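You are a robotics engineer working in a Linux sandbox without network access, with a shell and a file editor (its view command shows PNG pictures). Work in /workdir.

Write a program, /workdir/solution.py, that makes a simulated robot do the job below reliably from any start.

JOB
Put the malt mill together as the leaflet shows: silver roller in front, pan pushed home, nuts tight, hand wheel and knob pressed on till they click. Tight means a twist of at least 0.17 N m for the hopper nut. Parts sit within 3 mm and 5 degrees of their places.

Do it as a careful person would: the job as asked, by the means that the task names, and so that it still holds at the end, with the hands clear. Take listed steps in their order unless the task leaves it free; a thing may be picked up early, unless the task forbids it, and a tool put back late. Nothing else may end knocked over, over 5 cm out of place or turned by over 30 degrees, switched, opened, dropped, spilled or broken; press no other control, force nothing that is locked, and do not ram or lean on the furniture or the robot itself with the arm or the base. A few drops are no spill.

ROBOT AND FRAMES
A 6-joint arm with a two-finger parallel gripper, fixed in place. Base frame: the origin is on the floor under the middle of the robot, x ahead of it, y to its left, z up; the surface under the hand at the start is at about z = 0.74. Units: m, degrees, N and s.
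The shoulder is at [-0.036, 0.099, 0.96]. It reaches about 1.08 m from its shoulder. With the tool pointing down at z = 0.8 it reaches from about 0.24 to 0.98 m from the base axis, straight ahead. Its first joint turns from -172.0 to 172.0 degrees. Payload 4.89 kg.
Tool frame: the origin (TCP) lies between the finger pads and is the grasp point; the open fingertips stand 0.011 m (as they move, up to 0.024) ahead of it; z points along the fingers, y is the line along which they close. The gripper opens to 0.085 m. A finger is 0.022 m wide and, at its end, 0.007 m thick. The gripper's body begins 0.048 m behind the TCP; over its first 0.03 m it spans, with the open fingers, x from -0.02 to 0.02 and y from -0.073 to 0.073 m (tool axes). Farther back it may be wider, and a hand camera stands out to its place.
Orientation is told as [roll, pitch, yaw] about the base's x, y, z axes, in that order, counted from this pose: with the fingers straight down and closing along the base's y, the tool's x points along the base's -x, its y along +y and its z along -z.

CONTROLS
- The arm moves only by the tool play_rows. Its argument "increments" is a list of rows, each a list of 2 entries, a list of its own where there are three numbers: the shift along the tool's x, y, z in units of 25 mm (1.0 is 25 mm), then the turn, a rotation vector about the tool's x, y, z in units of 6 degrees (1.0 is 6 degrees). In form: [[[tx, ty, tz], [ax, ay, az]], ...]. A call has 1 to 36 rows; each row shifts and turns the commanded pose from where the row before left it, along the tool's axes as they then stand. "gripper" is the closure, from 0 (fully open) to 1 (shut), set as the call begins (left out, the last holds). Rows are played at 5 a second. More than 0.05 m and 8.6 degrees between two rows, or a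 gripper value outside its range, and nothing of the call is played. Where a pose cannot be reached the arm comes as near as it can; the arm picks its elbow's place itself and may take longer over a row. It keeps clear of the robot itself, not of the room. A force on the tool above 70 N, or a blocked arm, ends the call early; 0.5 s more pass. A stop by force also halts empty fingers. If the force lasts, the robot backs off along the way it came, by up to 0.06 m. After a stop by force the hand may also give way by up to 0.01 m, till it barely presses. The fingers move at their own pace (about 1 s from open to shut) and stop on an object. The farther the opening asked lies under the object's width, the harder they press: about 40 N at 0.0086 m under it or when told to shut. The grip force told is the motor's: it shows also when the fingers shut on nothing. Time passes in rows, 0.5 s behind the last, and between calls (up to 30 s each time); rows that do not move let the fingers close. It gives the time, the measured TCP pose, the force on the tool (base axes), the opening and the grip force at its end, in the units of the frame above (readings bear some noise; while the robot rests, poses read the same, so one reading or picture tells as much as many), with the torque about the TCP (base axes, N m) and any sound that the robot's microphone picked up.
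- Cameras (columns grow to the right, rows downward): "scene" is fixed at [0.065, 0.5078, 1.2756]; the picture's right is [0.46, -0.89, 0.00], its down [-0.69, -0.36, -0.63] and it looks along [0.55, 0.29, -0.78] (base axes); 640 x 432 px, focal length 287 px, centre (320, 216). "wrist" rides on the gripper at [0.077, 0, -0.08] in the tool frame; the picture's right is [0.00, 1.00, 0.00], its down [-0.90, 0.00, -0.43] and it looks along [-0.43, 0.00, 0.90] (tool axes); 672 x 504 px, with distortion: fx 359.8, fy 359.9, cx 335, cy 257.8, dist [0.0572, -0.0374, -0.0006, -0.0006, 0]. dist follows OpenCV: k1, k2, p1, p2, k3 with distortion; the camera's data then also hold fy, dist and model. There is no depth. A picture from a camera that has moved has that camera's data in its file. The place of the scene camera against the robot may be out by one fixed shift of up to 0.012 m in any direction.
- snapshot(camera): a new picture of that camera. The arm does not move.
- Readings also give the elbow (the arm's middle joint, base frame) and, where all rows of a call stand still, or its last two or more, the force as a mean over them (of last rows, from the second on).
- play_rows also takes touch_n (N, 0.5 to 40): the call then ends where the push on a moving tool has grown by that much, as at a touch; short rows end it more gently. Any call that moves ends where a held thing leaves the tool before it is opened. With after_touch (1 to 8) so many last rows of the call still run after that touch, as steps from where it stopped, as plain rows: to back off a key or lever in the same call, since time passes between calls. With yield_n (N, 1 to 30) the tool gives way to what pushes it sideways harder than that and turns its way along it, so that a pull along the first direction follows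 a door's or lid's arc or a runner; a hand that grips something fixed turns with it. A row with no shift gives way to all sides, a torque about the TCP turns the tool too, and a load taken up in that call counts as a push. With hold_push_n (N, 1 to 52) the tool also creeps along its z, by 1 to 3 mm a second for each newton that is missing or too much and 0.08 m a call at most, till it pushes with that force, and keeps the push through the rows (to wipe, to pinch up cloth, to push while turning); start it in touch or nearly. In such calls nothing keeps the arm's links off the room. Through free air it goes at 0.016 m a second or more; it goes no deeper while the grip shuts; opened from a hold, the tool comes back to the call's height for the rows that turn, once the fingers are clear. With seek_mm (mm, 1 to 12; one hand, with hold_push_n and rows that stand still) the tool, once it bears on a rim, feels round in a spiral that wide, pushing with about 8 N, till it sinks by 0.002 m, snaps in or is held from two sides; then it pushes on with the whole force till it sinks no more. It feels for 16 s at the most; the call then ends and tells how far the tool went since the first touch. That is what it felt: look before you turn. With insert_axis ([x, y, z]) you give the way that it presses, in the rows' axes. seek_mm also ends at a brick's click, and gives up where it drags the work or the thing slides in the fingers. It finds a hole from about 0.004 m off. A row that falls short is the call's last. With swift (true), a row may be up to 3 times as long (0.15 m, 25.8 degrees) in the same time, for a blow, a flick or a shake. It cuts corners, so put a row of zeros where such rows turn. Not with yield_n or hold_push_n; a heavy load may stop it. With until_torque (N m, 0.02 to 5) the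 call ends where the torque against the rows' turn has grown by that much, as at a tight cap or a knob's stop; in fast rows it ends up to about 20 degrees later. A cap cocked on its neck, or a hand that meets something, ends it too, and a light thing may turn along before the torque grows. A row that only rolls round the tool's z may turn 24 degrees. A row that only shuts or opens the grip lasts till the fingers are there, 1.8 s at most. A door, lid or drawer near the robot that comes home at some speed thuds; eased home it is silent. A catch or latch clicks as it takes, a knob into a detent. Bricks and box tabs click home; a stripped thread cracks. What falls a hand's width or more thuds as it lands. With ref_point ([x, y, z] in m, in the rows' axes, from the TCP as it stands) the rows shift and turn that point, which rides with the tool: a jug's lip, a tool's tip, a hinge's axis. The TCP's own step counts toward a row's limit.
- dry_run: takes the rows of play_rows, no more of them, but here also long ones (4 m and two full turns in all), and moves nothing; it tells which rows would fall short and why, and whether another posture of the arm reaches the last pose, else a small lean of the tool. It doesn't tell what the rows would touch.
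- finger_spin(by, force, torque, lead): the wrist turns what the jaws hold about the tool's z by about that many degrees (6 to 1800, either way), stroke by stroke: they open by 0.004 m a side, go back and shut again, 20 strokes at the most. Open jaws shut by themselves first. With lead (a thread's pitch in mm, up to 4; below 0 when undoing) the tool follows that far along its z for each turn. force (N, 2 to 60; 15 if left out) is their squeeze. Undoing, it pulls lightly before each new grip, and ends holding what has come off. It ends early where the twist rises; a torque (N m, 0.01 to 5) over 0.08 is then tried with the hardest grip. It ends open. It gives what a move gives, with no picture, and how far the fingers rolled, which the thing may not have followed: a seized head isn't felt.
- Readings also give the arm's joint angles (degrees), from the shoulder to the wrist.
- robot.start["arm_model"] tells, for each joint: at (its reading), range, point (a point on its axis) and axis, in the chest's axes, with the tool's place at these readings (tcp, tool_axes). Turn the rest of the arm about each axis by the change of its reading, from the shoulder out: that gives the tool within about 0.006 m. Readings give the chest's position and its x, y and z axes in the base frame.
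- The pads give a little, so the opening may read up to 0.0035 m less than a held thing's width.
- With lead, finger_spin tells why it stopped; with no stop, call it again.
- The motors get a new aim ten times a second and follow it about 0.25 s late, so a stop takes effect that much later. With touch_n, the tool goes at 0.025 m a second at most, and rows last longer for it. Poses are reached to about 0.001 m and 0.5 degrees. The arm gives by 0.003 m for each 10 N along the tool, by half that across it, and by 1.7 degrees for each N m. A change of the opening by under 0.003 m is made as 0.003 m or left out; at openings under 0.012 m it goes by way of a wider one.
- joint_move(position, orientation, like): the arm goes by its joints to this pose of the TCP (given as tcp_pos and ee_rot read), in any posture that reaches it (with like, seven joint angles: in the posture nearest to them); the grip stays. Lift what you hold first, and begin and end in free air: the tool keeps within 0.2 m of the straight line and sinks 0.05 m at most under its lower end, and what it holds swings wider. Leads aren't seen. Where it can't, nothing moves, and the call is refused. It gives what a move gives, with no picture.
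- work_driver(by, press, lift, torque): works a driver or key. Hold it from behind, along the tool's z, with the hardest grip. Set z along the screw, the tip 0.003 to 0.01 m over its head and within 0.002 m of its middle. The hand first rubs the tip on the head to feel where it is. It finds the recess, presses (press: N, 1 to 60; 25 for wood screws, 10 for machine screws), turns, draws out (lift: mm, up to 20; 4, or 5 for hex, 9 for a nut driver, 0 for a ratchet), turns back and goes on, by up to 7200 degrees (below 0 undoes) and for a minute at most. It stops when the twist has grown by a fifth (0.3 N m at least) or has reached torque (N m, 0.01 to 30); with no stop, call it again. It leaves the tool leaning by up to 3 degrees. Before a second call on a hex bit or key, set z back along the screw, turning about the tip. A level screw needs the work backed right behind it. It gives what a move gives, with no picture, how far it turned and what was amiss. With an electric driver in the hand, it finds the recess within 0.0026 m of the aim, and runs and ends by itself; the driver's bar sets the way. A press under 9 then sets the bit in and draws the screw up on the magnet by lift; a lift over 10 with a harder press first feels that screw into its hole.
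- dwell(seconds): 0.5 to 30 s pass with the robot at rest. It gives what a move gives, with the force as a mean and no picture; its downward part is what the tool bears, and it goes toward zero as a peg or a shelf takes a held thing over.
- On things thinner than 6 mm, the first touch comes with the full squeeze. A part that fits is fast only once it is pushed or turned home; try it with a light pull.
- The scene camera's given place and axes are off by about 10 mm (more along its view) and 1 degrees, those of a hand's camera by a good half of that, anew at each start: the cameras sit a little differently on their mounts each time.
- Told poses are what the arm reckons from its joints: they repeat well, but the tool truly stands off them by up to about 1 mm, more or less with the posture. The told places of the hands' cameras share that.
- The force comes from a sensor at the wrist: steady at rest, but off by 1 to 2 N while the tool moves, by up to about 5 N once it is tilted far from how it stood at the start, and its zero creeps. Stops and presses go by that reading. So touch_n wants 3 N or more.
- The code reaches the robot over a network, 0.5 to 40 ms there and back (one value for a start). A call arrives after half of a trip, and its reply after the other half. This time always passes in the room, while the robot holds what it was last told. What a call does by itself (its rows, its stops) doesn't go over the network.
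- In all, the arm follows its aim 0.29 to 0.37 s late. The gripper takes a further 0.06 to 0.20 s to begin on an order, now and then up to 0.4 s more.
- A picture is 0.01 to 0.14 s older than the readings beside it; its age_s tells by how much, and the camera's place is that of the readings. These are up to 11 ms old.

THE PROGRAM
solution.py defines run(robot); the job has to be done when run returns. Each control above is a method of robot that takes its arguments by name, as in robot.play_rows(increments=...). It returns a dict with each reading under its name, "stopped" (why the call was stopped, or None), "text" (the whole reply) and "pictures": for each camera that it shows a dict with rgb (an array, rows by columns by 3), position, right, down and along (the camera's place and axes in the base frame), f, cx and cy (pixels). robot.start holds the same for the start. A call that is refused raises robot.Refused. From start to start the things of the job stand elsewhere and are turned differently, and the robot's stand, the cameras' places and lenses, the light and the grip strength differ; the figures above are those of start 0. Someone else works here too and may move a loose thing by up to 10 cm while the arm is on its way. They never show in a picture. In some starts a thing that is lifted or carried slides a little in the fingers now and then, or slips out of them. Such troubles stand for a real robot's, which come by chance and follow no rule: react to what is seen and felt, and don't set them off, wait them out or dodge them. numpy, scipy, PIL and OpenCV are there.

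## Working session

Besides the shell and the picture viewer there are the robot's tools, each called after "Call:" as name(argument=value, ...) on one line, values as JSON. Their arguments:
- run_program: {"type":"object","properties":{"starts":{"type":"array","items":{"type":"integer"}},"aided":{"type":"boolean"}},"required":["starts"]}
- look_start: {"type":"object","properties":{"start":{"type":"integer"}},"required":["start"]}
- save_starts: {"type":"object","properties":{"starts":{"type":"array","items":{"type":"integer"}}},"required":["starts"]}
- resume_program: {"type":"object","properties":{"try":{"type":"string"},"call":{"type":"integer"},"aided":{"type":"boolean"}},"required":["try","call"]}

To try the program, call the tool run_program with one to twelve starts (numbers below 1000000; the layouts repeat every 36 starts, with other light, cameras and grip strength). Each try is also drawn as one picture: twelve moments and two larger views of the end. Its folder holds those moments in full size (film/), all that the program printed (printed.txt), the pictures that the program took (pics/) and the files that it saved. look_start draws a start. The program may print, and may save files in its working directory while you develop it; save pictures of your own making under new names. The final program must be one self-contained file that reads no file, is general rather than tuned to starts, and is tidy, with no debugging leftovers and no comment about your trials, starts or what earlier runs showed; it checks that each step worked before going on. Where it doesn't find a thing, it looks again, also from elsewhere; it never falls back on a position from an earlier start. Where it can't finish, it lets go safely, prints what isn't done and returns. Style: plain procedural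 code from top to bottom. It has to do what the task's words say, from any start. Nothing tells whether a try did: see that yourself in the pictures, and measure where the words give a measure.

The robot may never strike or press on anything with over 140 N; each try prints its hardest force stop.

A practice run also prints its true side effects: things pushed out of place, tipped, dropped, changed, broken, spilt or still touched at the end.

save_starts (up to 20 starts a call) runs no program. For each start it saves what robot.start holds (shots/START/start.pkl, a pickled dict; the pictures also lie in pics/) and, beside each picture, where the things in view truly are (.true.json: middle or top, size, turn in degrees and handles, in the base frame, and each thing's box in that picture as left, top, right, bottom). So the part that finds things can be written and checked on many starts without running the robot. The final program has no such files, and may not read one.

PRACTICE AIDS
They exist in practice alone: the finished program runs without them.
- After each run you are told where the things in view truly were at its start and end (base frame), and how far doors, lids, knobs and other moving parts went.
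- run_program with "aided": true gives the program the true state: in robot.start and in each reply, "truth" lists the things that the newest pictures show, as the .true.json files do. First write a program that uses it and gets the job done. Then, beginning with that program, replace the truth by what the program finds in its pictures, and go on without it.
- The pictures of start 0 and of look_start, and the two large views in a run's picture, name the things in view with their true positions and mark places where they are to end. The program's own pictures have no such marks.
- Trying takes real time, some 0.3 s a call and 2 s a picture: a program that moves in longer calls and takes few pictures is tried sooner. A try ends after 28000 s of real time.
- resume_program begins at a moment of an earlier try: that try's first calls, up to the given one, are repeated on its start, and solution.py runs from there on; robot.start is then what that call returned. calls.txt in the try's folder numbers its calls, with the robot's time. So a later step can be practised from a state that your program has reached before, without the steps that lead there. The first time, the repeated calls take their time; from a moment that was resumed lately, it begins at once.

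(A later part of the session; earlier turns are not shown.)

```bash
cd /workdir && cat dev/src/60_plan* dev/src/65_frame* dev/src/70_steps* dev/src/80_mount*
```

```text
# ---------------------------------------------------------------- choosing grasps and places

STAND_OFF = 0.07


def wide_open(grasp):
    return min(grasp.width + 18, FULL_OPENING)


def ajar(grasp):
    return min(grasp.width + 8, FULL_OPENING)


def strain(tool):
    """How awkward a tool pose is for the arm; infinite out of reach."""
    lean = angle_between(tool[:3, 2], -EZ)
    joints = joints_for(tool) if lean < 66 else None
    if joints is None or joints_for(tool @ shift(z=-STAND_OFF)) is None:
        return np.inf
    return (lean / 45) ** 2 + 0.4 * (joints[5] / 150) ** 2 + max(30 - joints[2], 0) / 15 + \
        max(abs(joints[4] - 90) - 50, 0) / 15


def hand_room(thing, pose, grasp, opening):
    """The clearance of the hand on its way to a grasp of a thing at a pose."""
    room = 0.04
    for back in 0.0, 0.02, 0.045, STAND_OFF:
        hand = hand_model(round(opening)).spheres
        own = distance_to([SimpleNamespace(model=thing.model, pose=shift(z=back) @ inverse(grasp.pose))], hand)
        room = min(room, clearance(pose @ grasp.pose @ shift(z=-back), opening, but=[thing]),
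                   0.04 if own > 0.8 * MM else -1.0)
        if room < 0:
            break
    return room


def easiest_pose(thing, poses, grasp, opening):
    """The cost of a grasp at whichever of the thing's poses suits it best, and that pose."""
    costs = [strain(pose @ grasp.pose) for pose in poses]
    best = np.inf, None
    for index in np.argsort(costs):
        if costs[index] >= best[0]:
            break
        room = hand_room(thing, poses[index], grasp, opening)
        cost = costs[index] + max(0.008 - room, 0) / 0.008
        if room > MM and cost < best[0]:
            best = cost, poses[index]
    return best


def best_grasp(thing, grasps, source, targets):
    """The easiest grasp that takes a thing from a pose to one of the targets, or None."""
    best = None
    for grasp in grasps:
        taking, origin = easiest_pose(thing, [source @ same for same in thing.alike], grasp, wide_open(grasp))
        if origin is None or (best is not None and taking + grasp.cost >= best.cost):
            continue
        leaving, goal = easiest_pose(thing, targets, grasp, ajar(grasp))
        if goal is not None and (best is None or taking + leaving + grasp.cost < best.cost):
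            best = SimpleNamespace(grasp=grasp, origin=origin, goal=goal, cost=taking + leaving + grasp.cost)
    return best


def frame_places():
    """Poses for the frame with its open front towards the robot, the nearest first."""
    frame, places = now.frame, []
    for x in np.arange(-0.14, 0.141, 0.02):
        for y in np.arange(-0.14, 0.141, 0.02):
            spot = frame.pose[:3, 3] + (x, y, 0)
            direction, radius = outward(spot)
            for askew in 0, -15, 15, -30, 30:
                cost = np.hypot(x, y) / 0.05 + (askew / 25) ** 2 + max(radius - 0.7, 0) / 0.025
                if 0.55 < radius < 0.78:
                    places.append((cost, shift(*spot) @ turn(EZ, direction + askew - 90)))
    return [pose for _, pose in sorted(places, key=lambda place: place[0])]


def suits_frame(pose, margin):
    """Whether the frame has room at a pose, and the hand can work round it there."""
    frame = now.frame
    if distance_to([thing for thing in now.things if thing is not frame], part_spheres(frame.model, pose)) < margin:
        return False
    for part in now.parts:
        if part.name in ('pan', 'knob', 'hand wheel'):
            ignored = [frame] + ([part] if part.name == 'pan' else now.parts)
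            tools = [(pose @ seat @ grasp.pose, grasp) for seat in part.seats for grasp in part.fitting]
            if not any(strain(tool) < 3 and clearance(tool, ajar(grasp), ignored) > 0.006 for tool, grasp in tools):
                return False
    return True


def face_frame(frame):
    """Stand the frame so that its front looks towards the robot."""
    direction, radius = outward(frame.pose[:3, 3])
    if abs(wrap(heading(frame.pose[:3, 1]) - direction)) < 30 and radius < 0.76 and suits_frame(frame.pose, 0.0):
        return
    for margin in 0.03, 0.015:
        for pose in frame_places():
            plan = best_grasp(frame, frame.shifting, frame.pose, [pose]) if suits_frame(pose, margin) else None
            if plan is not None:
                take(frame, plan)
                set_down(plan.goal)
                find_mill()
                return
    raise Failed('there is no room to turn the frame')


# ---------------------------------------------------------------- taking and putting down

def fingers_empty():
    return now.opening < now.grasp.width - 6


def check_hold(view):
    """Follow a slide of the held part in the fingers; the simplest pose that fits the view is taken."""
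    held, believed = now.held, now.tool @ now.in_hand
    if fingers_empty():
        raise Failed('the %s slipped out of the fingers' % held.name)
    slid, share = believed, 0.0
    for sunk in 0, 4, 8, 12:
        found = fit([view], held.model, at(z=-sunk) @ believed, SLIDING, (12, 8, 6, 4, 3, 2), in_the_way(), now.tool)
        slid, share = found if found[1] > share + 0.05 else (slid, share)
        if share > 0.75:
            break
    tilted, tilted_share = fit([view], held.model, slid, TILTING, (12, 8, 6, 4, 3, 2), in_the_way(), now.tool)
    LOG('   in hand', _m(believed, slid, held), '%.2f' % share, _m(believed, tilted, held), '%.2f' % tilted_share)
    if max(share, tilted_share) < 0.3:
        raise Failed('the %s is not in the fingers as it was taken' % held.name)
    pose = tilted if tilted_share > share + 0.1 else slid
    if not same_pose(held, pose, believed, 1.5 * MM, 2):
        now.in_hand = inverse(now.tool) @ pose


def squeezed(in_hand, grasp):
    """A part's pose in the hand once the pads have centred it and laid it flat."""
    miss = in_hand @ grasp.pose
    return shift(miss[0, 3], 0, miss[2, 3]) @ turn(EY, rotation_vector(miss)[1]) @ inverse(grasp.pose)


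def take(thing, plan):
    """Grasp a thing on the table and lift it a little."""
    grasp, thing.pose = plan.grasp, plan.origin
    travel(thing.pose @ grasp.pose @ shift(z=-STAND_OFF), wide_open(grasp))
    pose, share = fit([look()], thing.model, thing.pose, ON_TABLE, others=in_the_way(thing))
    if share < 0.4:
        raise Failed('the %s is not where it was' % thing.name)
    thing.pose = pose
    settle(thing.pose @ grasp.pose @ shift(z=-0.04))
    if not feel(0.04 * now.aim[:3, 2], 0.004, 8):
        raise Failed('the fingers met something on their way to the %s' % thing.name)
    if fit([look()], thing.model, thing.pose, ON_TABLE, (4, 3, 2), in_the_way(thing))[1] < 0.35:
        raise Failed('the %s is not between the fingers' % thing.name)
    set_fingers(grasp.width - 10)
    if abs(now.opening + 1 - grasp.width) > 3.5:
        set_fingers(wide_open(grasp))
        raise Failed('the fingers missed the %s' % thing.name)
    now.held, now.grasp, now.in_hand = thing, grasp, squeezed(inverse(now.tool) @ thing.pose, grasp)
    nudge(0.025 * EZ, 0.006)
    check_hold(look())


def release():
    """Open the fingers and draw them back."""
    now.held.pose, now.held = now.tool @ now.in_hand, None
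    set_fingers(ajar(now.grasp))
    nudge(-STAND_OFF * now.aim[:3, 2], 0.015)


def set_down(goal):
    """Put the held thing on the table."""
    thing = now.held
    travel(shift(z=0.03) @ goal @ inverse(now.in_hand))
    feel(-0.038 * EZ, 1.5 * MM, 12 if thing is now.frame else 6)
    release()
    if thing.pose[2, 3] < goal[2, 3] + 0.02:
        thing.pose = goal


def clear_hand():
    """Get the hand empty and free: what it still holds goes back to where it was taken."""
    if now.held is not None and not fingers_empty():
        set_down(now.held.pose)
        return
    if now.held is not None:
        now.held.pose, now.held = shift(*now.tool[:2, 3] - now.held.pose[:2, 3]) @ now.held.pose, None
    if now.tool[2, 3] < now.table + 0.25:
        feel(-STAND_OFF * now.aim[:3, 2], 0.01, 12)


def free_spots(thing):
    """A few places on the table within easy reach that have room all round, the best first."""
    others = [other for other in now.things if other is not thing]
    radius, spots = np.linalg.norm(thing.model.size[:2]) / 2, []
    for side in range(-60, 61, 4):
        for reach in np.arange(0.48, 0.81, 0.04):
            spot = polar(outward(now.frame.pose[:3, 3])[0] + side, reach, now.table)[:3, 3]
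            room = distance_to(others, np.array([[*spot, radius + 0.04]])) + 0.04
            if room > 0.012 and inside_by(now.outline, spot)[0] > radius + 0.04:
                spots.append((np.linalg.norm(spot - thing.pose[:3, 3]) + abs(reach - 0.66) - 6 * room, spot))
    chosen = []
    for _, spot in sorted(spots, key=lambda entry: entry[0]):
        if all(np.linalg.norm(spot - other) > 0.09 for other in chosen):
            chosen.append(spot)
    return chosen[:4]


def set_straighter(part, pose):
    """Poses in which to let go of a part so that it settles more upright, the best first.

    The last is the way it lies now. All touch z = 0 under the origin and lean towards -x.
    """
    tilt, found = angle_between(pose[:3, 2], EZ), []
    for side in [heading(pose[:3, 2])] if tilt < 170 else heading(pose[:3, 0]) + np.arange(0, 360, 90):
        for left in [angle for angle in (0, 20, 45, 70, 90, 110, 135) if angle < tilt - 25] + [tilt]:
            turned = turn(EY, tilt - left) @ turn(EZ, 180 - side) @ shift(*-apply(pose, part.face.mean(axis=0))) @ pose
            corners = apply(turned, part.corners)
            feet = corners[corners[:, 2] < corners[:, 2].min() + MM]
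            if feet[:, 0].min() < 0 or left == tilt:
                found.append((left, shift(z=-corners[:, 2].min()) @ turned))
    return [pose for _, pose in sorted(found, key=lambda entry: entry[0])]


def plan_shift(part, seats):
    """A move that brings a part nearer to being taken for fitting: upright, in free space and in reach."""
    origins = [part.pose @ same for same in part.alike]
    lying = max(origins, key=lambda pose: pose[2, 2])
    holds = [(grasp, *easiest_pose(part, origins, grasp, wide_open(grasp))) for grasp in part.shifting]
    holds = sorted((hold for hold in holds if hold[2] is not None), key=lambda hold: hold[0].cost + hold[1])
    spots = free_spots(part)
    for rest in set_straighter(part.model, lying) if holds else ():
        for spot in spots:
            yaws = range(0, 360, 30) if rest[2, 2] > 0.99 else range(-90, 91, 30)
            places = [shift(*spot) @ turn(EZ, outward(spot)[0] + yaw) @ rest for yaw in yaws]
            if rest[2, 2] > 0.99:
                places = [place for place in places if best_grasp(part, part.fitting, place, seats) is not None]
            for grasp, _, origin in holds if places else ():
                goal = easiest_pose(part, [place @ inverse(lying) @ origin for place in places], grasp, ajar(grasp))[1]
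                if goal is not None:
                    return SimpleNamespace(grasp=grasp, origin=origin, goal=goal)
    raise Failed('the hand cannot get at the %s' % part.name)


def fetch(part):
    """Take a part so that it can be fitted, after moving or righting it if need be; gives its seat."""
    seats = [now.frame.pose @ seat for seat in part.seats]
    for _ in range(6):
        plan = best_grasp(part, part.fitting, part.pose, seats)
        LOG('plan', part.name, None if plan is None else _r(plan.cost, 2))
        if plan is not None:
            take(part, plan)
            return inverse(now.frame.pose) @ plan.goal
        plan = plan_shift(part, seats)
        take(part, plan)
        set_down(plan.goal)
        search(part)
    raise Failed('the %s cannot be taken for fitting' % part.name)


# ---------------------------------------------------------------- fitting the parts

HOVER = {'black roller': 42, 'silver roller': 42, 'keeper': 30, 'hopper': 22, 'guard': 40, 'lid': 14}
THREAD, STROKE = 6.0, 25
# Twists in N m: the aim, and what will do where the fingers slide round the nut before that.
TIGHT, TIGHT_ENOUGH = 0.3, 0.22


def guide_for(part):
    """What a part is lined up with."""
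    return next(other for other in now.things if other.name == ('hopper' if part.name in ('guard', 'lid') else 'frame'))


def line_up(seat, offset):
    """Bring the held part to an offset (mm) from its seat, looking at it and at the mill."""
    travel(now.frame.pose @ at(*offset) @ seat @ inverse(now.in_hand))
    for _ in range(3):
        view = look()
        if not check_mill(view, guide_for(now.held)):
            raise Failed('the mill is not where it was')
        check_hold(view)
        goal = now.frame.pose @ at(*offset) @ seat @ inverse(now.in_hand)
        correction = gap(goal, now.tool)[0]
        settle(goal)
        if correction < 5 * MM:
            break


def way_to_seat(seat):
    """What the held part lacks of its seat, in mm along the frame's axes."""
    held = inverse(now.frame.pose) @ now.tool @ now.in_hand
    return (apply(seat, now.held.model.middle) - apply(held, now.held.model.middle)) / MM


def feed(way, step=1.0, force=8):
    """Shift the tool by millimetres along the frame's axes until it presses on something."""
    through = feel(now.frame.pose[:3, :3] @ np.array(way) * MM, step * MM, force)
    if now.held is not None and fingers_empty():
        raise Failed('the %s slipped out of the fingers' % now.held.name)
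    return through


def seek(direction):
    """Let a part that bears on a rim feel round for its way in, along a direction of the frame."""
    axis = now.aim[:3, :3].T @ now.frame.pose[:3, :3] @ direction
    play([], rest=2, seek_mm=3, hold_push_n=10, insert_axis=axis.tolist())
    now.aim = now.tool


def insert(seat, direction, hover, short=0.0, force=12):
    """Bring the held part along a direction of the frame to its seat, or to so many mm short of it."""
    for _ in range(3):
        line_up(seat, -hover * direction)
        for seeking in False, True:
            if seeking:
                seek(direction)
            feed(direction * (way_to_seat(seat) @ direction - short + 3), force=force)
            LOG('way', _r(way_to_seat(seat)))
            if way_to_seat(seat) @ direction < short + 2.5:
                return
        feed(direction * (way_to_seat(seat) @ direction - hover), 2, 15)
    raise Failed('the %s does not go on to its seat' % now.held.name)


def slide_in_pan(seat):
    """Lower the pan between the cheeks, just short of the back wall, and push it home."""
    for _ in range(3):
        line_up(seat, (0, -12, 112))
        if feed((0, 0, -80), 4, 12):
            feed((0, 0, -38))
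        LOG('way', _r(way_to_seat(seat)))
        if way_to_seat(seat)[2] > -6:
            feed((0, 17, 0), force=9)
            LOG('way', _r(way_to_seat(seat)))
            if way_to_seat(seat)[1] < 3:
                return
        feed((0, way_to_seat(seat)[1] - 12, 0), 2, 15)
        feed((0, 0, way_to_seat(seat)[2] + 112), 4, 15)
    raise Failed('the pan does not go home')


def press_on(seat):
    """Press the knob or the hand wheel on to its shaft till it clicks."""
    inward, now.heard = -seat[:3, 2], ''
    insert(seat, inward, 22, force=10)
    for force in 13, 17:
        if 'snap' not in now.heard:
            feed(7 * inward, 0.7, force)
    if 'snap' not in now.heard:
        feed(-22 * inward, 2, 15)
        raise Failed('the %s does not click' % now.held.name)


def twist_felt(poses):
    """The twist about the tool's axis at the end of a move."""
    play(poses)
    return -now.torque @ now.tool[:3, 2]


def wrench(start):
    """One slow stroke with a firm grip, ending once the nut is tight; gives the twist that it came to."""
    zero, twists, most = np.mean([twist_felt([start]) for _ in range(4)]), [0.0, 0.0], 0.0
    set_fingers(0)
    for angle in range(3, 2 * STROKE, 3):
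        twists.append(twist_felt([start @ turn(EZ, angle)]) - zero)
        most = max(most, np.mean(twists[-3:]))
        if most >= TIGHT:
            break
    LOG('twists', _r(twists, 2))
    return most


def screw_down(seat):
    """Set a nut on its stud, run it down in strokes that clear the hopper, and tighten it."""
    insert(seat, -EZ, 20, THREAD, force=5)
    loose, light, snug, twists = closure(ajar(now.grasp)), closure(now.grasp.width - 4), False, []
    set_fingers(ajar(now.grasp))
    settle(now.frame.pose @ at(z=THREAD - 1) @ seat @ inverse(now.grasp.pose @ now.in_hand) @ now.grasp.pose)
    start, end = now.aim @ turn(EZ, -STROKE), now.aim @ turn(EZ, STROKE)
    for _ in range(75):
        play([now.aim] + line(now.aim, start, angle=12.5), gripper=loose)
        if not snug:
            snug = not play([start] + line(start, end, angle=12.5), gripper=light, until_torque=0.15)
            continue
        twists.append(wrench(start))
        snug = twists[-1] > 0.06
        if twists[-1] >= TIGHT or sum(twist > TIGHT_ENOUGH for twist in twists) == 3:
            set_fingers(ajar(now.grasp))
            move(start @ turn(EZ, STROKE))
            return
    raise Failed('the nut does not come tight')


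def is_seated(part):
    """Whether pictures show a part on its seat; where the first leaves doubt, it looks from other sides."""
    views = [look()]
    for side in -40, 40, None:
        check_mill(views[-1], guide_for(part))
        pose, share = fit(views, part.model, part.pose, ON_SEAT, (6, 4, 3, 2), in_the_way(part))
        LOG('seated', part.name, _m(part.pose, pose, part), '%.2f' % share)
        if share > 0.4 and same_pose(part, pose, part.pose, 3 * MM, 4):
            return True
        if side is not None:
            views += look_at(apply(part.pose, part.model.middle), 0.24, side, 50)
    return False


def mount_part(part):
    seat = fetch(part)
    if part.name == 'pan':
        slide_in_pan(seat)
    elif part.name == 'nut':
        screw_down(seat)
    elif part.name in HOVER:
        insert(seat, -EZ, HOVER[part.name])
    else:
        press_on(seat)
    release()
    part.on_mill, part.pose = seat, now.frame.pose @ seat
    if not is_seated(part):
        part.on_mill = None
        raise Failed('the %s is not on its seat' % part.name)


# ---------------------------------------------------------------- the job

ATTEMPTS = 7


def persist(step, thing):
    """Do a step; after a mishap, free the hand, find the mill and the thing again and try anew."""
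    for attempt in range(ATTEMPTS):
        try:
            if attempt:
                clear_hand()
                find_mill()
            if thing.pose is None or (attempt and thing is not now.frame):
                search(thing)
            return step(thing)
        except Failed as trouble:
            print('Attempt %d with the %s: %s.' % (attempt + 1, thing.name, trouble))
            LOG('TROUBLE', thing.name, _r(apply(inverse(now.frame.pose), now.tool[:3, 3]) / MM, 0), str(trouble).replace('the arm was stopped on its way: stopped', ''))
    raise Failed('no attempt with the %s worked' % thing.name)


def withdraw():
    """Leave the hand empty, open and well above the table."""
    try:
        if now.held is not None or now.tool[2, 3] < now.table + 0.1:
            clear_hand()
        travel(polar(outward(now.tool[:3, 3])[0], 0.48, now.table + 0.36) @ FINGERS_DOWN)
        set_fingers(FULL_OPENING)
    except (Failed, now.robot.Refused) as trouble:
        print('The hand stays where it is: %s.' % trouble)


def run(robot):
    now.robot, now.heard, now.held, now.views = robot, '', None, []
    now.table, now.tint, now.outline, now.room, now.mount, now.zoom = TABLE_HEIGHT, None, None, None, np.eye(4), 1.0
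    now.frame, now.parts, now.rest = mill_frame(), mill_parts(), new_thing('rest', rest_model(), HALF_TURNS)
    now.things = [now.frame] + now.parts + [now.rest, new_thing('leaflet', leaflet_model())]
    read(robot.start)
    now.aim = now.tool
    try:
        survey()
        persist(face_frame, now.frame)
        for part in now.parts:
            persist(mount_part, part)
        print('The mill is assembled.')
    except (Failed, robot.Refused) as trouble:
        print('Stopped: %s.' % trouble)
        print('Not fitted: %s.' % ', '.join(part.name for part in now.parts if part.on_mill is None))
    withdraw()
```

```bash
cd /workdir && cat dev/dbg.py dev/load.py dev/sum.sh dev/show.py dev/t9.py dev/e9.py; ls; ls tries 2>/dev/null | tail -30
```

```text
import pickle as _pk, time as _tm, re as _re
_log=open('log.txt','w',buffering=1); _vf=open('views.pkl','wb')
def LOG(*a): print('%6.1f'%now.reply['time_s'],*a,file=_log)
def _r(x,n=1): return np.round(np.asarray(x,float),n).tolist()
def _d(a,b):
    d=inverse(a)@b; return _r(np.r_[d[:3,3]/MM,rotation_vector(d)])
def _m(a,b,t):
    m=shift(*t.model.middle); return _d(a@m,b@m)
def _state():
    return dict(calls=now.robot.n,aim=now.aim,tool=now.tool,opening=now.opening,mount=now.mount,zoom=now.zoom,table=now.table,room=now.room,outline=now.outline,tint=now.tint,
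        held=None if now.held is None else ([t is now.held for t in now.things].index(True),now.in_hand,now.grasp.pose,now.grasp.width),things=[(t.pose,t.on_mill) for t in now.things])
class _Rob:
    def __init__(s,r): s.r=r; s.start=r.start; s.Refused=r.Refused; s.n=0
    def __getattr__(s,k):
        def f(**a):
            o=getattr(s.r,k)(**a); s.n+=1
            if k=='snapshot':
                p=o['pictures'][a['camera']]
                _pk.dump(dict(_state(),pic={x:y for x,y in p.items() if x!='rgb'},truth=o.get('truth')),_vf); _vf.flush()
                LOG('#%d'%s.n,'look')
            else:
                opts={x:y for x,y in a.items() if x!='increments'}
                extra={x:y for x,y in o.items() if x not in ('stopped','text','time_s','tcp_pos','ee_rot','force','torque','grip_width','finger_force','joint angles','elbow',"joints allow a turn about the tool's z of",'mean force','truth','pictures','chest position','chest axes') and not x.startswith('stopped')}
                if (opts and (set(opts)-{'gripper','until_torque'})) or o.get('stopped') or extra:
                    print('%6.1f'%o['time_s'],'#%d'%s.n,len(a.get('increments',[])),{x:(_r(y,2) if not isinstance(y,bool) else y) for x,y in opts.items()},'F',_r(o['force']),'w',round(o['grip_width']*1e3,1),_short(o.get('stopped')),extra or '',file=_log)
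            return o
        return f
_fit=fit
def fit(views,part,pose,spread,*a,**k):
    p,s=_fit(views,part,pose,spread,*a,**k)
    if spread is ON_TABLE:
        t=[t for t in now.things if t.model is part][0]; LOG('   fit',t.name,_m(pose,p,t),'%.2f'%s)
    return p,s
def _wrap(name):
    g=globals()[name]
    def f(*a,**k):
        LOG('>',name,*[x.name for x in a if hasattr(x,'name')],'#%d'%now.robot.n,'cpu %.0f'%_tm.process_time())
        if name in('mount_part','face_frame'): _pk.dump(_state(),open('state_%d.pkl'%now.robot.n,'wb'))
        return g(*a,**k)
    globals()[name]=f
for _n in 'take release set_down line_up mount_part face_frame search find_mill clear_hand plan_shift seek withdraw'.split(): _wrap(_n)
_said=set()
def _short(t):
    if not t: return ''
    k=_re.sub(r'[-\d.]+','',t)
    if k in _said: return t[:18]+t[22:45]
    _said.add(k); return t
def _restore(robot,path):
    now.robot, now.heard, now.held, now.views = robot, '', None, []
    now.frame, now.parts, now.rest = mill_frame(), mill_parts(), new_thing('rest', rest_model(), HALF_TURNS)
    now.things = [now.frame] + now.parts + [now.rest, new_thing('leaflet', leaflet_model())]
    read(robot.start); d=_pk.load(open(path,'rb'))
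    for k in 'aim mount zoom table room outline tint'.split(): setattr(now,k,d[k])
    for t,(p,o) in zip(now.things,d['things']): t.pose,t.on_mill=p,o
    robot.n=d['calls']
_run=run
def run(robot):
    _run(_Rob(robot))
    LOG('END cpu %.0f'%_tm.process_time(),'#%d'%now.robot.n,'mount',_d(np.eye(4),now.mount),'%.4f %.4f'%(now.zoom,now.table))
import glob,pickle,time,sys
sys.path.insert(0,'/workdir/dev')
for f in sorted(glob.glob('/workdir/dev/src/*.py')): exec(compile(open(f).read(),f,'exec'))
from mont import mont
def L(p): return pickle.load(open(p,'rb'))
def loadview(p,own=False):
    d=L(p);v=make_view(d['pic']);v.rgb=d['pic']['rgb'];v.tool=d['tool'];v.hand=[(hand_model(round(d['opening'])),d['tool'])];v.truth=d.get('truth');v.d=d
    if own: now.mount,now.zoom=d['mount'],d['zoom']
    mount(v);return v
def draw(view,items,s=1,pad=15,gain=1.3,size=None,full=False,others=()):
    px=np.vstack([project(view,apply(p,visible_edges(view,m,p,others)[0])) for m,p in items]+[np.zeros((0,2))])
    if full or not len(px): x0,y0,x1,y1=0,0,672,504
    else: x0,y0=np.maximum(px.min(0)-pad,0).astype(int);x1,y1=(px.max(0)+pad).astype(int)
    im=view.rgb[y0:y1,x0:x1,::-1]
    if size: s=size/max(im.shape[:2])
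    im=cv2.resize(np.clip(im*gain,0,255).astype(np.uint8),None,fx=s,fy=s,interpolation=cv2.INTER_CUBIC if s>1 else cv2.INTER_AREA)
    for u,v in (px-[x0,y0]+0.5)*s-0.5: cv2.circle(im,(int(u*16),int(v*16)),12 if s>1.5 else 6,(255,0,255),-1,cv2.LINE_AA,4)
    return im
now.things,now.held,now.room,now.table,now.mount,now.zoom=[],None,None,0.74,np.eye(4),1.0
def state(path):
    now.frame,now.parts=mill_frame(),mill_parts()
    now.things=[now.frame]+now.parts+[new_thing('rest',rest_model()),new_thing('leaflet',leaflet_model())]
    d=L(glob.glob('/workdir/runs/'+path)[0]); now.aim,now.mount,now.zoom,now.table,now.room=[d[k] for k in('aim','mount','zoom','table','room')]; now.tool=now.aim; now.opening=85
    for t,(p,o) in zip(now.things,d['things']): t.pose,t.on_mill=p,o
np.set_printoptions(precision=3,suppress=True,linewidth=160)
VERB=False
def LOG(*a):
    if VERB: print(*a)
def _r(x,n=1): return np.round(np.asarray(x,float),n).tolist()
_NAMES={'mill frame':'frame','grist pan':'pan','drive roller':'silver roller','idle roller':'black roller','bearing keeper':'keeper','malt hopper':'hopper','finger guard':'guard','hopper lid':'lid','hopper nut':'nut','hand wheel':'hand wheel','roller knob':'knob','roller rest':'rest'}
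def _truth_pose(t):
    n=_NAMES[t['name']];p=shift(t['centre'][0],t['centre'][1],0.74)@turn(EZ,t['yaw'])
    if n=='pan': p=p@at(0,12.75)
    if 'roller' in n: p=p@turn(EZ,90 if 'silver' in n else -90)@at(-10.7,0,6)
    return n,p
def fresh():
    now.frame,now.parts=mill_frame(),mill_parts()
    now.things=[now.frame]+now.parts+[new_thing('rest',rest_model(),HALF_TURNS),new_thing('leaflet',leaflet_model())]
    now.held,now.room,now.table,now.mount,now.zoom=None,None,0.74,np.eye(4),1.0
    now.rest=now.things[-2]; now.heard=''; now.outline=None
def _d(a,b):
    d=inverse(a)@b; return _r(np.r_[d[:3,3]/MM,rotation_vector(d)])
def _m(a,b,t):
    m=shift(*t.model.middle); return _d(a@m,b@m)
def runviews(run):
    folder=sorted(glob.glob('/workdir/runs/%s*'%run))[0];V={}
    with open(folder+'/views.pkl','rb') as f:
        while True:
            try: d=pickle.load(f)
            except Exception: break
            d['folder']=folder;V[d['calls']]=d
    pics=sorted(glob.glob(folder+'/pics/*_wrist.png'),key=lambda p:int(p.split('/')[-1].split('_')[0]))[1:]
    for d,p in zip(list(V.values())[::-1],pics[::-1]): d['png']=p
    fresh();return V
def setstate(d):
    for k in 'aim tool opening mount zoom table room outline tint'.split(): setattr(now,k,d[k])
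    for t,(p,o) in zip(now.things,d['things']): t.pose,t.on_mill=p,o
    now.held=None
    if d['held']:
        now.held,now.in_hand=now.things[d['held'][0]],d['held'][1];now.grasp=SimpleNamespace(pose=d['held'][2],width=d['held'][3])
def getview(V,k,state=True):
    k=min(c for c in V if c>=k);d=V[k]
    if state: setstate(d)
    rgb=cv2.imread(d['png'])[:,:,::-1].copy();v=make_view(dict(d['pic'],rgb=rgb));v.rgb=rgb;v.d=d
    v.hand=[(hand_model(round(d['opening'])),d['tool'])]
    if d['held']: v.hand.append((now.things[d['held'][0]].model,d['tool']@d['held'][1]))
    mount(v);return v
#!/bin/bash
# sum.sh RUN : short summary of each try
for r in /workdir/runs/$1*; do echo "== $(basename $r) $(grep END $r/log.txt | cut -c1-40)"
grep -E 'TROUBLE|plan_shift|> seek|out of reach|crack|thud' $r/log.txt | sed 's/, / /g' | cut -c1-${W:-130}
awk '/seated/{n=split($0,a,/[][]/); split(a[2],v,/, /); d=sqrt(v[1]^2+v[2]^2+v[3]^2); if(d>2.0||a[3]+0<0.6) print}' $r/log.txt | sed 's/, / /g'
done
# usage: show.py run call1 call2 ... [-n names] : draws believed models over views
exec(open('/workdir/dev/load.py').read())
import argparse
ap=argparse.ArgumentParser();ap.add_argument('run');ap.add_argument('k',nargs='+',type=int);ap.add_argument('-n',default='');ap.add_argument('-s',type=float,default=1);ap.add_argument('-c',type=int,default=2);ap.add_argument('--crop',default='');ap.add_argument('--raw',action='store_true');ap.add_argument('-g',type=float,default=1.2)
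a=ap.parse_args()
V=runviews(a.run);ims=[]
for k in a.k:
    v=getview(V,k)
    items=[(t.model,t.pose) for t in now.things if t.pose is not None and (not a.n or t.name in a.n.split(',')) and t is not now.held]
    if now.held: items.append((now.held.model,now.tool@now.in_hand))
    im=draw(v,[] if a.raw else items,s=a.s,full=True,others=in_the_way(),gain=a.g)
    if a.crop:
        x0,y0,x1,y1=[int(int(x)*a.s) for x in a.crop.split(',')];im=im[y0:y1,x0:x1].copy()
    cv2.putText(im,str(v.d['calls']),(5,20),0,.7,(0,255,255),2);ims.append(im)
cv2.imwrite('/workdir/dev/v.png',mont(ims,min(a.c,len(ims))))
exec(open('/workdir/dev/load.py').read())
V=runviews('029_start6')
for k in sorted(V):
  if 180<k<196:
    v=getview(V,k)
    J=joints_for(now.tool)
    print(v.d['calls'],'tool',_r(now.tool[:3,3],3),_r(now.tool[:3,2],2),'J',None if J is None else (_r(J,0),[_r(p[:3,3],2) for p in arm_chain(J)[:2]]))
p=[t.pose for t in now.things if t.name=='nut']
v=getview(V,184);p=[t.pose for t in now.things if t.name=='nut' and t.pose is not None]
for q in p:
  for side,dip in ((-45, 58), (0, 72), (45, 58)):
    pt=np.r_[q[:2,3],0.77];t=camera_aim(pt,0.36,outward(pt)[0]+side,dip);J=joints_for(t);print(_r(q[:2,3],2),side,_r(t[:3,3],2),None if J is None else _r(J,0))

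def run(robot):
    robot=_Rob(robot)
    _restore(robot,'/workdir/runs/026_start17/state_159.pkl')
    now.aim=now.tool
    home=now.aim
    for dyaw in (0,-33,-15,20,57):
        move(shift(z=0.03)@home); move(shift(z=0.03)@home@turn(EZ,dyaw)); move(home@turn(EZ,dyaw)@shift(z=0.015),0.01,rest=3)
        f0,t0=now.force,now.torque
        feel(0.03*now.aim[:3,2],0.002,5)
        LOG('yaw',dyaw,'stop',_d(now.frame.pose,now.tool))
        for k in range(4):
            nudge(-1*MM*EZ,rest=3)
            f=now.tool[:3,:3].T@(now.force-f0); t=now.tool[:3,:3].T@(now.torque-t0)
            LOG('  z',_d(now.frame.pose,now.tool)[2],'f',_r(f),'t',_r(t,2),'at',_r(np.cross(f,t)/max(f@f,1)/MM))
            if np.linalg.norm(f)>9 or now.tool[2,3]<now.table+0.028: break
        if dyaw==0: robot.snapshot(camera='scene') if False else None
    move(shift(z=0.05)@home)
dev
pics
runs
shots
solution.py
start0
```

```bash
cd /workdir && ls runs | tail -14; r=$(ls -d runs/030_start10*); grep -n -A400 'mount_part knob' $r/log.txt | grep -v ' look$' | cut -c1-170 | sed 's/, / /g' | head -150
```

```text
029_start8
029_start9
030_start10
030_start11
030_start13
030_start14
030_start15
030_start16
030_start18
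030_start20
030_start21
030_start22
030_start23
030_start24
303: 893.5 > mount_part knob #472 cpu 32
304- 893.5 plan knob 2.49
305- 893.5 > take knob #472 cpu 32
307- 897.9    fit knob [0.0 0.3 0.1 -0.0 0.0 0.0] 0.81
308- 905.5 #479 11 {'touch_n': 8.0} F [-1.1 -0.8 -1.0] w 46.2  
310- 905.5    fit knob [0.5 0.1 0.2 -0.0 -0.0 -0.0] 0.88
312- 909.2    in hand [-1.3 0.5 -3.1 0.0 0.0 0.0] 0.60 [-1.3 0.5 -2.0 0.4 0.7 -0.0] 0.49
313- 909.2 > line_up #483 cpu 32
314- 910.6 #484 23 {} F [-0.9 -0.5 -1.4] w 18.4 stopped in row 4: the held thing left the tool; the commanded pose is now the measured one 
315- 910.6 TROUBLE knob [-408.0 46.0 129.0]  in row 4: the held thing left the tool; the commanded pose is now the measured one
316- 910.6 > clear_hand #484 cpu 32
317- 913.9 #485 8 {'touch_n': 12.0} F [-1.3 -0.7 -1.7] w 18.0  {'out of reach approached as far as the arm can': 'row 8 (row 8: joint 3 at its end (1 is at the shoulde
318- 913.9 > find_mill #485 cpu 32
320- 923.2    fit frame [0.2 -0.6 -0.3 0.0 -0.0 -0.0] 0.93
321- 923.2 > search knob #488 cpu 32
325- 932.0        knob 0.68 0.63 [440.0 789.0 740.0] -3
326- 932.0    fit knob [-0.1 -0.1 -0.0 0.0 -0.0 0.0] 0.64
327: 932.0 > mount_part knob #494 cpu 33
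328- 932.0 plan knob 2.61
329- 932.0 > take knob #494 cpu 33
331- 936.4    fit knob [1.5 -0.5 0.0 -0.0 0.0 -0.0] 0.45
332- 941.6 #499 10 {'touch_n': 8.0} F [0.4 0.7 0.5] w 45.9  
334- 941.6    fit knob [0.0 -0.1 0.0 -0.0 -0.0 0.0] 0.40
335- 944.4 TROUBLE knob [-325.0 119.0 29.0] the fingers missed the knob
336- 944.4 > clear_hand #502 cpu 33
337- 947.9 #503 8 {'touch_n': 12.0} F [0.9 0.8 0.1] w 45.9  
338- 947.9 > find_mill #503 cpu 33
340- 959.6    fit frame [-0.1 -0.1 0.1 -0.0 -0.0 0.1] 0.98
341- 959.6 > search knob #507 cpu 34
344- 966.9        knob 0.70 0.54 [439.0 789.0 741.0] 0
345- 966.9        knob 0.79 0.92 [427.0 788.0 754.0] 100
346- 966.9    fit knob [-0.0 0.0 0.0 0.0 0.0 -0.0] 0.93
347: 966.9 > mount_part knob #511 cpu 34
348- 966.9 plan knob None
349- 966.9 > plan_shift knob #511 cpu 34
350- 966.9 > take knob #511 cpu 45
352- 981.9    fit knob [-0.0 0.5 0.2 0.5 -0.1 -0.0] 0.93
353- 986.1 #515 10 {'touch_n': 8.0} F [-0.2 -0.3 -0.2] w 45.9  
355- 986.1    fit knob [-0.4 -0.5 0.5 0.0 -0.0 -0.0] 0.80
357- 989.2    in hand [-0.4 -0.1 0.2 0.0 -0.0 0.0] 0.93 [-0.5 -0.1 0.3 0.2 -0.2 0.0] 0.93
358- 989.2 > set_down #519 cpu 45
359- 991.2 #520 26 {} F [-0.2 -0.6 -0.4] w 18.0 stopped in row 6: held thing left the too {'heard': 'thud'}
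360- 991.2 TROUBLE knob [-305.0 103.0 115.0]  in row 6: the held thing left the tool; the commanded pose is now the measured one
361- 991.2 > clear_hand #520 cpu 45
362- 994.9 #521 8 {'touch_n': 12.0} F [-0.6 -0.4 -0.9] w 18.0  
363- 994.9 > find_mill #521 cpu 45
365-1007.0    fit frame [-0.1 0.1 -0.2 0.0 -0.0 -0.0] 0.94
366-1007.0 > search knob #525 cpu 45
370-1015.4        knob 0.60 0.65 [412.0 915.0 739.0] 0
371-1015.4    fit knob [-0.1 -1.0 -0.0 -0.0 -0.0 -0.0] 0.63
372:1015.4 > mount_part knob #531 cpu 46
373-1015.4 plan knob 2.86
374-1015.4 > take knob #531 cpu 46
376-1021.3    fit knob [1.7 0.5 -0.0 -0.0 0.0 0.0] 0.51
377-1027.5 #537 10 {'touch_n': 8.0} F [-0.8 0.1 1.1] w 46.2  
379-1027.5    fit knob [-0.2 0.3 0.0 -0.0 0.0 -0.0] 0.34
380-1027.5 TROUBLE knob [-427.0 178.0 29.0] the knob is not between the fingers
381-1027.5 > clear_hand #538 cpu 46
382-1031.1 #539 8 {'touch_n': 12.0} F [-0.8 1.2 1.5] w 46.2  
383-1031.1 > find_mill #539 cpu 46
385-1044.5    fit frame [0.0 0.4 0.1 -0.0 -0.0 -0.0] 0.93
386-1044.5 > search knob #543 cpu 47
396-1072.5        hand wheel 0.57 0.77 [745.0 235.0 740.0] -80
397-1072.5       odd hand wheel [0.27 0.32]
398-1072.5    fit hand wheel [-0.0 0.1 -0.1 0.0 0.0 0.1] 0.91
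399-1072.5        rest 0.86 0.82 [812.0 401.0 738.0] 129
400-1072.5    fit rest [0.2 0.9 -0.6 0.0 -0.0 0.0] 0.85
401-1072.5        knob 0.62 0.60 [412.0 915.0 739.0] 4
402-1072.5    fit knob [-0.2 -1.0 -0.1 0.0 -0.0 -0.0] 0.58
403:1072.5 > mount_part knob #561 cpu 57
404-1072.5 plan knob 2.8
405-1072.5 > take knob #561 cpu 57
407-1082.1    fit knob [1.6 0.8 0.0 0.0 -0.0 -0.1] 0.52
408-1087.6 #566 11 {'touch_n': 8.0} F [-0.5 0.6 1.4] w 46.2  
410-1087.6    fit knob [0.0 0.3 0.0 0.0 0.0 -0.0] 0.41
412-1091.4    in hand [-0.8 -1.0 4.4 0.0 -0.0 -0.0] 0.38 [-0.2 -1.5 7.0 -0.1 -4.8 0.0] 0.46
413-1091.4 > line_up #570 cpu 58
415-1101.8    fit frame [0.8 -1.1 -0.3 -0.1 -0.0 -0.1] 0.86
416-1101.8    in hand [-0.9 0.4 3.1 -0.0 -0.0 -0.0] 0.43 [-0.9 0.5 3.0 0.0 -0.1 0.1] 0.41
417-1105.0 #575 25 {'touch_n': 10.0} F [0.3 1.5 -0.2] w 25.8 stopped in row 7: force on the tool chang 
418-1106.9 #576 24 {'touch_n': 10.0} F [0.5 1.3 0.3] w 25.8 stopped in row 6: force on the tool chang 
419-1106.9 way [20.7 0.5 0.1]
420-1106.9 > seek #576 cpu 58
421-1124.1 #577 2 {'seek_mm': 3.0 'hold_push_n': 10.0 'insert_axis': [-0.7 -0.0 0.71]} F [1.1 0.4 0.2] w 25.8  {'the tool went since the first touch': [0.0065 -0.0
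422-1128.0 #578 17 {'touch_n': 10.0} F [-0.1 1.8 -1.8] w 25.8 stopped in row 17: force on the tool chan 
423-1129.9 #579 6 {'touch_n': 10.0} F [1.4 1.0 -3.9] w 25.8 stopped in row 6: force on the tool chang 
424-1129.9 way [2.2 -1.8 12.8]
425-1132.5 #580 11 {'touch_n': 13.0} F [0.0 1.8 -3.8] w 25.8 stopped in row 11: force on the tool chan 
426-1135.0 #581 9 {'touch_n': 13.0} F [0.0 2.3 -4.1] w 25.8 stopped in row 9: force on the tool chang 
427-1138.0 #582 11 {'touch_n': 17.0} F [-0.6 2.1 -4.2] w 25.8 stopped in row 11: force on the tool chan 
428-1141.0 #583 11 {'touch_n': 17.0} F [-1.0 1.7 -4.6] w 25.8 stopped in row 11: force on the tool chan 
429-1144.1 #584 12 {'touch_n': 15.0} F [0.8 0.7 0.2] w 25.8  
430-1144.1 TROUBLE knob [-130.0 18.0 86.0] the knob does not click
431-1144.1 > clear_hand #584 cpu 58
432-1144.1 > set_down #584 cpu 58
433-1159.1 #587 26 {'touch_n': 6.0} F [-0.1 0.3 2.5] w 25.8 stopped in row 20: force on the tool chan 
434-1160.5 #588 11 {'touch_n': 6.0} F [0.1 0.9 2.7] w 25.8 stopped in row 4: force on the tool chang 
435-1160.5 > release #588 cpu 58
436-1163.4 > find_mill #590 cpu 58
438-1176.2    fit frame [-0.1 1.3 0.1 0.0 -0.0 -0.1] 0.95
439-1176.2 > search knob #594 cpu 59
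449-1203.8        hand wheel 0.55 0.79 [745.0 235.0 739.0] -68
450-1203.8       odd hand wheel [0.32 0.84]
451-1203.8    fit hand wheel [0.0 0.1 -0.2 0.0 0.0 0.0] 0.91
452-1203.8        rest 0.87 0.82 [812.0 401.0 738.0] 129
453-1203.8    fit rest [0.2 0.8 -0.7 0.0 -0.0 0.0] 0.85
454-1203.8        knob 0.57 0.57 [410.0 914.0 737.0] 0
455-1203.8    fit knob [0.0 -1.8 -0.2 0.0 -0.0 -0.0] 0.56
456:1203.8 > mount_part knob #612 cpu 70
457-1203.8 plan knob 2.8
458-1203.8 > take knob #612 cpu 70
460-1213.8    fit knob [0.7 2.7 -0.0 0.0 -0.0 -0.1] 0.56
461-1220.3 #618 11 {'touch_n': 8.0} F [-0.5 0.2 1.3] w 46.2  
463-1220.3    fit knob [-0.3 -0.0 -0.0 -0.0 0.0 -0.0] 0.43
465-1224.1    in hand [-0.2 -0.2 4.0 0.0 0.0 0.0] 0.41 [0.5 -0.4 4.9 0.0 -1.3 0.0] 0.38
466-1224.1 > line_up #622 cpu 70
467-1227.8 #623 36 {} F [0.0 0.4 0.7] w 18.4 stopped in row 14: held thing left the to 
468-1227.8 TROUBLE knob [-343.0 153.0 122.0]  in row 14: the held thing left the tool; the commanded pose is now the measured one
469-1227.8 > clear_hand #623 cpu 70
470-1231.3 #624 7 {'touch_n': 12.0} F [0.3 0.7 0.4] w 18.4  
471-1231.3 > find_mill #624 cpu 70
473-1240.8    fit frame [-0.1 0.0 0.2 0.0 -0.0 -0.0] 0.94
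474-1240.8 > search knob #627 cpu 71
477-1248.6        knob 0.55 0.67 [540.0 972.0 739.0] 0
478-1248.6    fit knob [-1.0 -0.9 -0.1 -0.0 -0.0 -0.0] 0.69
479:1248.6 > mount_part knob #631 cpu 71
480-1248.6 plan knob None
481-1248.6 > plan_shift knob #631 cpu 71
482-1248.6 TROUBLE knob [-246.0 112.0 265.0] the hand cannot get at the knob
483-1248.6 > withdraw #631 cpu 71
484-1253.2 END cpu 71 #633 mount [-5.9 -0.6 -0.8 -0.6 -0.2 -1.0] 1.0012 0.7400
```

```bash
cd /workdir && python3 dev/show.py 030_start10 497 500 535 538 567 570 -n knob -c 3 -s 1.6 --crop 200,130,470,400 --raw
```

```text
(no output)
```

View /workdir/dev/v.png

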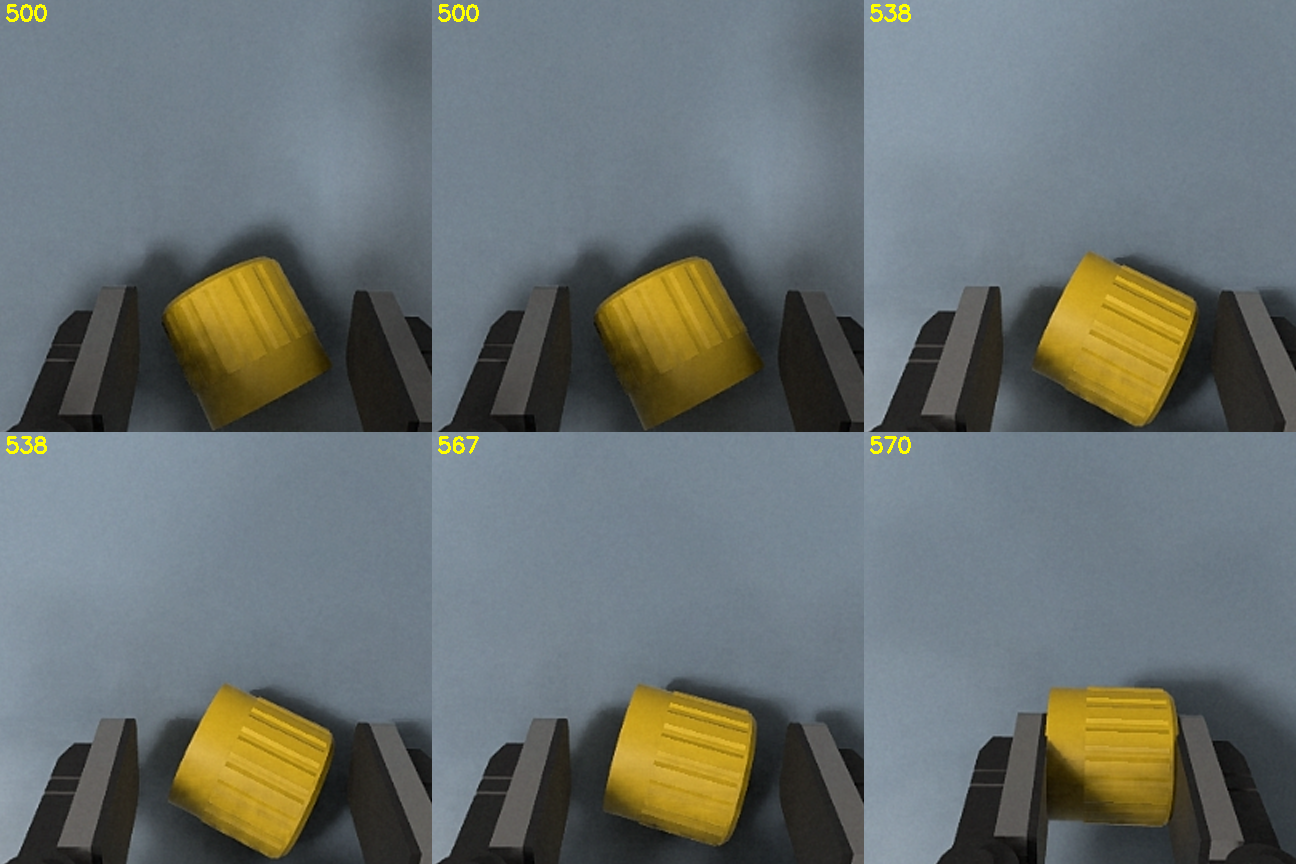

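```bash
cd /workdir && r=$(ls -d runs/030_start24*); awk '/mount_part nut/{f=1} f' $r/log.txt | grep -v -E 'twists|find_mill|fit frame|clear_hand' | cut -c1-130 | sed 's/, / /g' | grep -v 'look$' | head -120
```

```text
 326.6 > mount_part nut #167 cpu 29
 326.6 plan nut 0.14
 326.6 > take nut #167 cpu 29
 330.2    fit nut [-0.1 0.0 0.0 0.0 -0.0 -0.0] 0.84
 335.4 #172 10 {'touch_n': 8.0} F [0.1 0.0 0.3] w 43.5  
 335.4    fit nut [-0.0 -0.1 0.1 -0.0 -0.0 -0.0] 0.81
 338.6    in hand [0.4 0.3 0.3 -0.0 -0.0 0.0] 0.87 [0.6 0.3 0.2 0.1 -0.6 -0.0] 0.93
 338.6 > line_up #176 cpu 29
 344.4    in hand [0.1 -0.1 -0.1 -0.0 -0.0 0.0] 0.87 [0.3 -0.1 -0.3 -0.1 -0.4 -0.0] 0.89
 350.2 #181 17 {'touch_n': 5.0} F [0.0 0.9 0.7] w 24.9 stopped in row 15: force on the tool chan 
 351.6 #182 3 {'touch_n': 5.0} F [-0.3 0.9 0.3] w 24.9 stopped in row 3: force on the tool chang 
 351.6 way [0.5 -0.3 -6.2]
 530.4 #273 5 {'gripper': 0.75 'until_torque': 0.15} F [-0.4 0.4 -0.2] w 24.9 stopped in row 5: the torque grew by the amount a
 546.3 > release #290 cpu 29
 548.8 seated nut [-0.5 0.1 0.5 -0.0 -0.0 -0.0] 0.81
 548.8 > mount_part nut #293 cpu 30
 548.8 plan nut 0.18
 548.8 > take nut #293 cpu 30
 554.5    fit nut [-0.1 0.1 0.0 -0.0 -0.0 0.0] 0.82
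 559.6 #298 10 {'touch_n': 8.0} F [-0.2 0.0 0.1] w 43.5  
 559.6    fit nut [0.1 -0.2 0.0 -0.0 -0.0 0.0] 0.81
 562.7 #301 5 {} F [0.0 0.4 -0.3] w 15.6 stopped in row 5: the held thing left the tool; the commanded pose is now the measured 
 562.7 TROUBLE nut [7.0 -148.0 57.0] the nut slipped out of the fingers
 566.1 #303 8 {'touch_n': 12.0} F [-0.7 0.2 0.1] w 15.6  
 570.3 > search nut #306 cpu 30
 578.0        nut 0.64 0.81 [458.0 449.0 741.0] 0
 578.0    fit nut [0.2 0.2 0.2 0.0 -0.0 -0.0] 0.81
 578.0 > mount_part nut #312 cpu 30
 578.0 plan nut 0.18
 578.0 > take nut #312 cpu 30
 581.9    fit nut [0.2 0.2 0.0 -0.0 -0.0 0.2] 0.82
 586.3 #316 11 {'touch_n': 8.0} F [-0.4 0.2 -0.4] w 42.8  
 586.3    fit nut [-0.2 0.2 0.0 -0.0 -0.0 -0.0] 0.84
 589.2    in hand [-0.1 0.0 -0.2 -0.0 -0.0 0.0] 0.84 [0.1 0.0 -0.4 0.0 -0.4 0.0] 0.89
 589.2 > line_up #320 cpu 31
 590.8 #321 32 {} F [-0.2 0.2 -0.3] w 14.8 stopped in row 5: held thing left the too 
 590.8 TROUBLE nut [7.0 -150.0 191.0]  in row 5: the held thing left the tool; the commanded pose is now the measured one
 594.2 #322 8 {'touch_n': 12.0} F [-0.9 0.7 -1.1] w 14.8  
 598.0 > search nut #325 cpu 31
 605.7        nut 0.62 0.39 [428.0 430.0 735.0] 0
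 605.7        nut 0.62 0.39 [428.0 430.0 735.0] 0
 605.7        nut 0.61 0.47 [428.0 431.0 764.0] 44
 605.7        nut 0.58 0.53 [432.0 418.0 748.0] -163
 605.7        nut 0.57 0.48 [418.0 424.0 748.0] 114
 605.7        nut 0.57 0.42 [420.0 419.0 752.0] 151
 605.7    fit nut [-0.0 -0.0 0.0 0.2 0.0 -0.0] 0.54
 605.7 > mount_part nut #331 cpu 32
 605.7 plan nut None
 605.7 > plan_shift nut #331 cpu 32
 605.7 > take nut #331 cpu 35
 611.8    fit nut [-0.1 0.9 0.1 -1.4 -0.2 -0.0] 0.39
 611.8 TROUBLE nut [-9.0 -194.0 99.0] the nut is not where it was
 615.3 #334 8 {'touch_n': 12.0} F [-0.5 0.5 -0.6] w 42.8  
 619.9 > search nut #337 cpu 35
 627.6        nut 0.60 0.40 [427.0 430.0 735.0] 4
 627.6        nut 0.10 0.45 [662.0 395.0 736.0] 0
 627.6        nut 0.61 0.53 [432.0 418.0 748.0] -161
 627.6        nut 0.60 0.40 [427.0 430.0 735.0] 4
 627.6        nut 0.60 0.41 [428.0 430.0 765.0] 13
 627.6        nut 0.59 0.48 [415.0 427.0 752.0] 99
 627.6        nut 0.58 0.45 [415.0 436.0 749.0] 63
 627.6    fit nut [-0.0 -0.1 -0.0 0.4 0.1 -0.0] 0.53
 627.6 > mount_part nut #343 cpu 36
 627.6 plan nut None
 627.6 > plan_shift nut #343 cpu 36
 627.6 > take nut #343 cpu 39
 633.7    fit nut [0.0 -0.1 0.3 -4.8 -0.6 -0.0] 0.44
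 638.9 #348 10 {'touch_n': 8.0} F [-0.6 0.6 0.3] w 42.8  
 638.9    fit nut [0.0 -0.1 -0.2 -0.7 -0.1 -0.0] 0.33
 638.9 TROUBLE nut [-5.0 -186.0 29.0] the nut is not between the fingers
 642.4 #350 8 {'touch_n': 12.0} F [-0.4 0.6 -1.1] w 42.8  
 647.6 > search nut #353 cpu 39
 655.3        nut 0.59 0.37 [427.0 430.0 735.0] 2
 655.3        nut 0.11 0.45 [661.0 395.0 737.0] 0
 655.3        nut 0.61 0.50 [432.0 418.0 748.0] -161
 655.3        nut 0.60 0.41 [427.0 430.0 765.0] 46
 655.3        nut 0.59 0.37 [427.0 430.0 735.0] 2
 655.3        nut 0.58 0.46 [414.0 427.0 752.0] 100
 655.3        nut 0.56 0.43 [420.0 419.0 753.0] 149
 655.3    fit nut [0.0 -0.1 0.0 0.0 0.0 -0.0] 0.51
 655.3 > mount_part nut #359 cpu 40
 655.3 plan nut None
 655.3 > plan_shift nut #359 cpu 40
 655.3 > take nut #359 cpu 42
 661.2    fit nut [-0.1 0.8 0.0 0.4 0.1 0.0] 0.43
 666.4 #364 10 {'touch_n': 8.0} F [-0.7 -0.4 -0.2] w 43.1  
 666.4    fit nut [-0.1 0.3 0.0 0.1 0.0 0.0] 0.30
 666.4 TROUBLE nut [-5.0 -187.0 29.0] the nut is not between the fingers
 669.9 #366 7 {'touch_n': 12.0} F [-0.7 0.3 -1.0] w 43.1  
 674.9 > search nut #369 cpu 43
 682.6        nut 0.62 0.42 [427.0 430.0 735.0] -1
 682.6        nut 0.11 0.44 [662.0 395.0 735.0] 0
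 682.6        nut 0.62 0.42 [427.0 430.0 735.0] -1
 682.6        nut 0.61 0.51 [432.0 418.0 748.0] -162
 682.6        nut 0.59 0.45 [420.0 419.0 752.0] 149
 682.6        nut 0.59 0.44 [428.0 430.0 765.0] 14
 682.6        nut 0.58 0.49 [415.0 427.0 752.0] 99
 682.6    fit nut [0.0 -0.1 -0.0 0.7 0.1 -0.0] 0.52
 682.6 > mount_part nut #375 cpu 44
 682.6 plan nut None
 682.6 > plan_shift nut #375 cpu 44
 682.6 > take nut #375 cpu 46
 688.6    fit nut [0.0 -0.3 -0.0 -5.2 -0.7 -0.0] 0.43
 694.0 #380 11 {'touch_n': 8.0} F [0.0 0.3 0.1] w 43.1  
 694.0    fit nut [-0.0 0.0 0.1 -0.9 -0.1 -0.0] 0.33
 694.0 TROUBLE nut [-5.0 -186.0 30.0] the nut is not between the fingers
 697.5 #382 8 {'touch_n': 12.0} F [-0.6 0.4 -0.5] w 43.1  
 702.7 > search nut #385 cpu 47
 710.4        nut 0.60 0.38 [428.0 430.0 735.0] 4
 710.4        nut 0.11 0.42 [662.0 395.0 736.0] 0
 710.4        nut 0.60 0.52 [432.0 418.0 748.0] -162
 710.4        nut 0.60 0.44 [428.0 430.0 765.0] 48
 710.4        nut 0.60 0.38 [428.0 430.0 735.0] 4
 710.4        nut 0.58 0.41 [416.0 426.0 751.0] 106
 710.4        nut 0.57 0.45 [421.0 419.0 751.0] 150
 710.4    fit nut [0.0 -0.1 0.0 0.4 0.1 -0.0] 0.53
 710.4 > mount_part nut #391 cpu 48
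 710.4 plan nut None
 710.4 > plan_shift nut #391 cpu 48
 710.4 > take nut #391 cpu 50
```

```bash
cd /workdir && python3 dev/show.py 030_start24 327 329 331 345 349 300 -n nut -c 3 -s 2.2 --crop 240,170,440,400 -g 2.2
```

```text
(no output)
```

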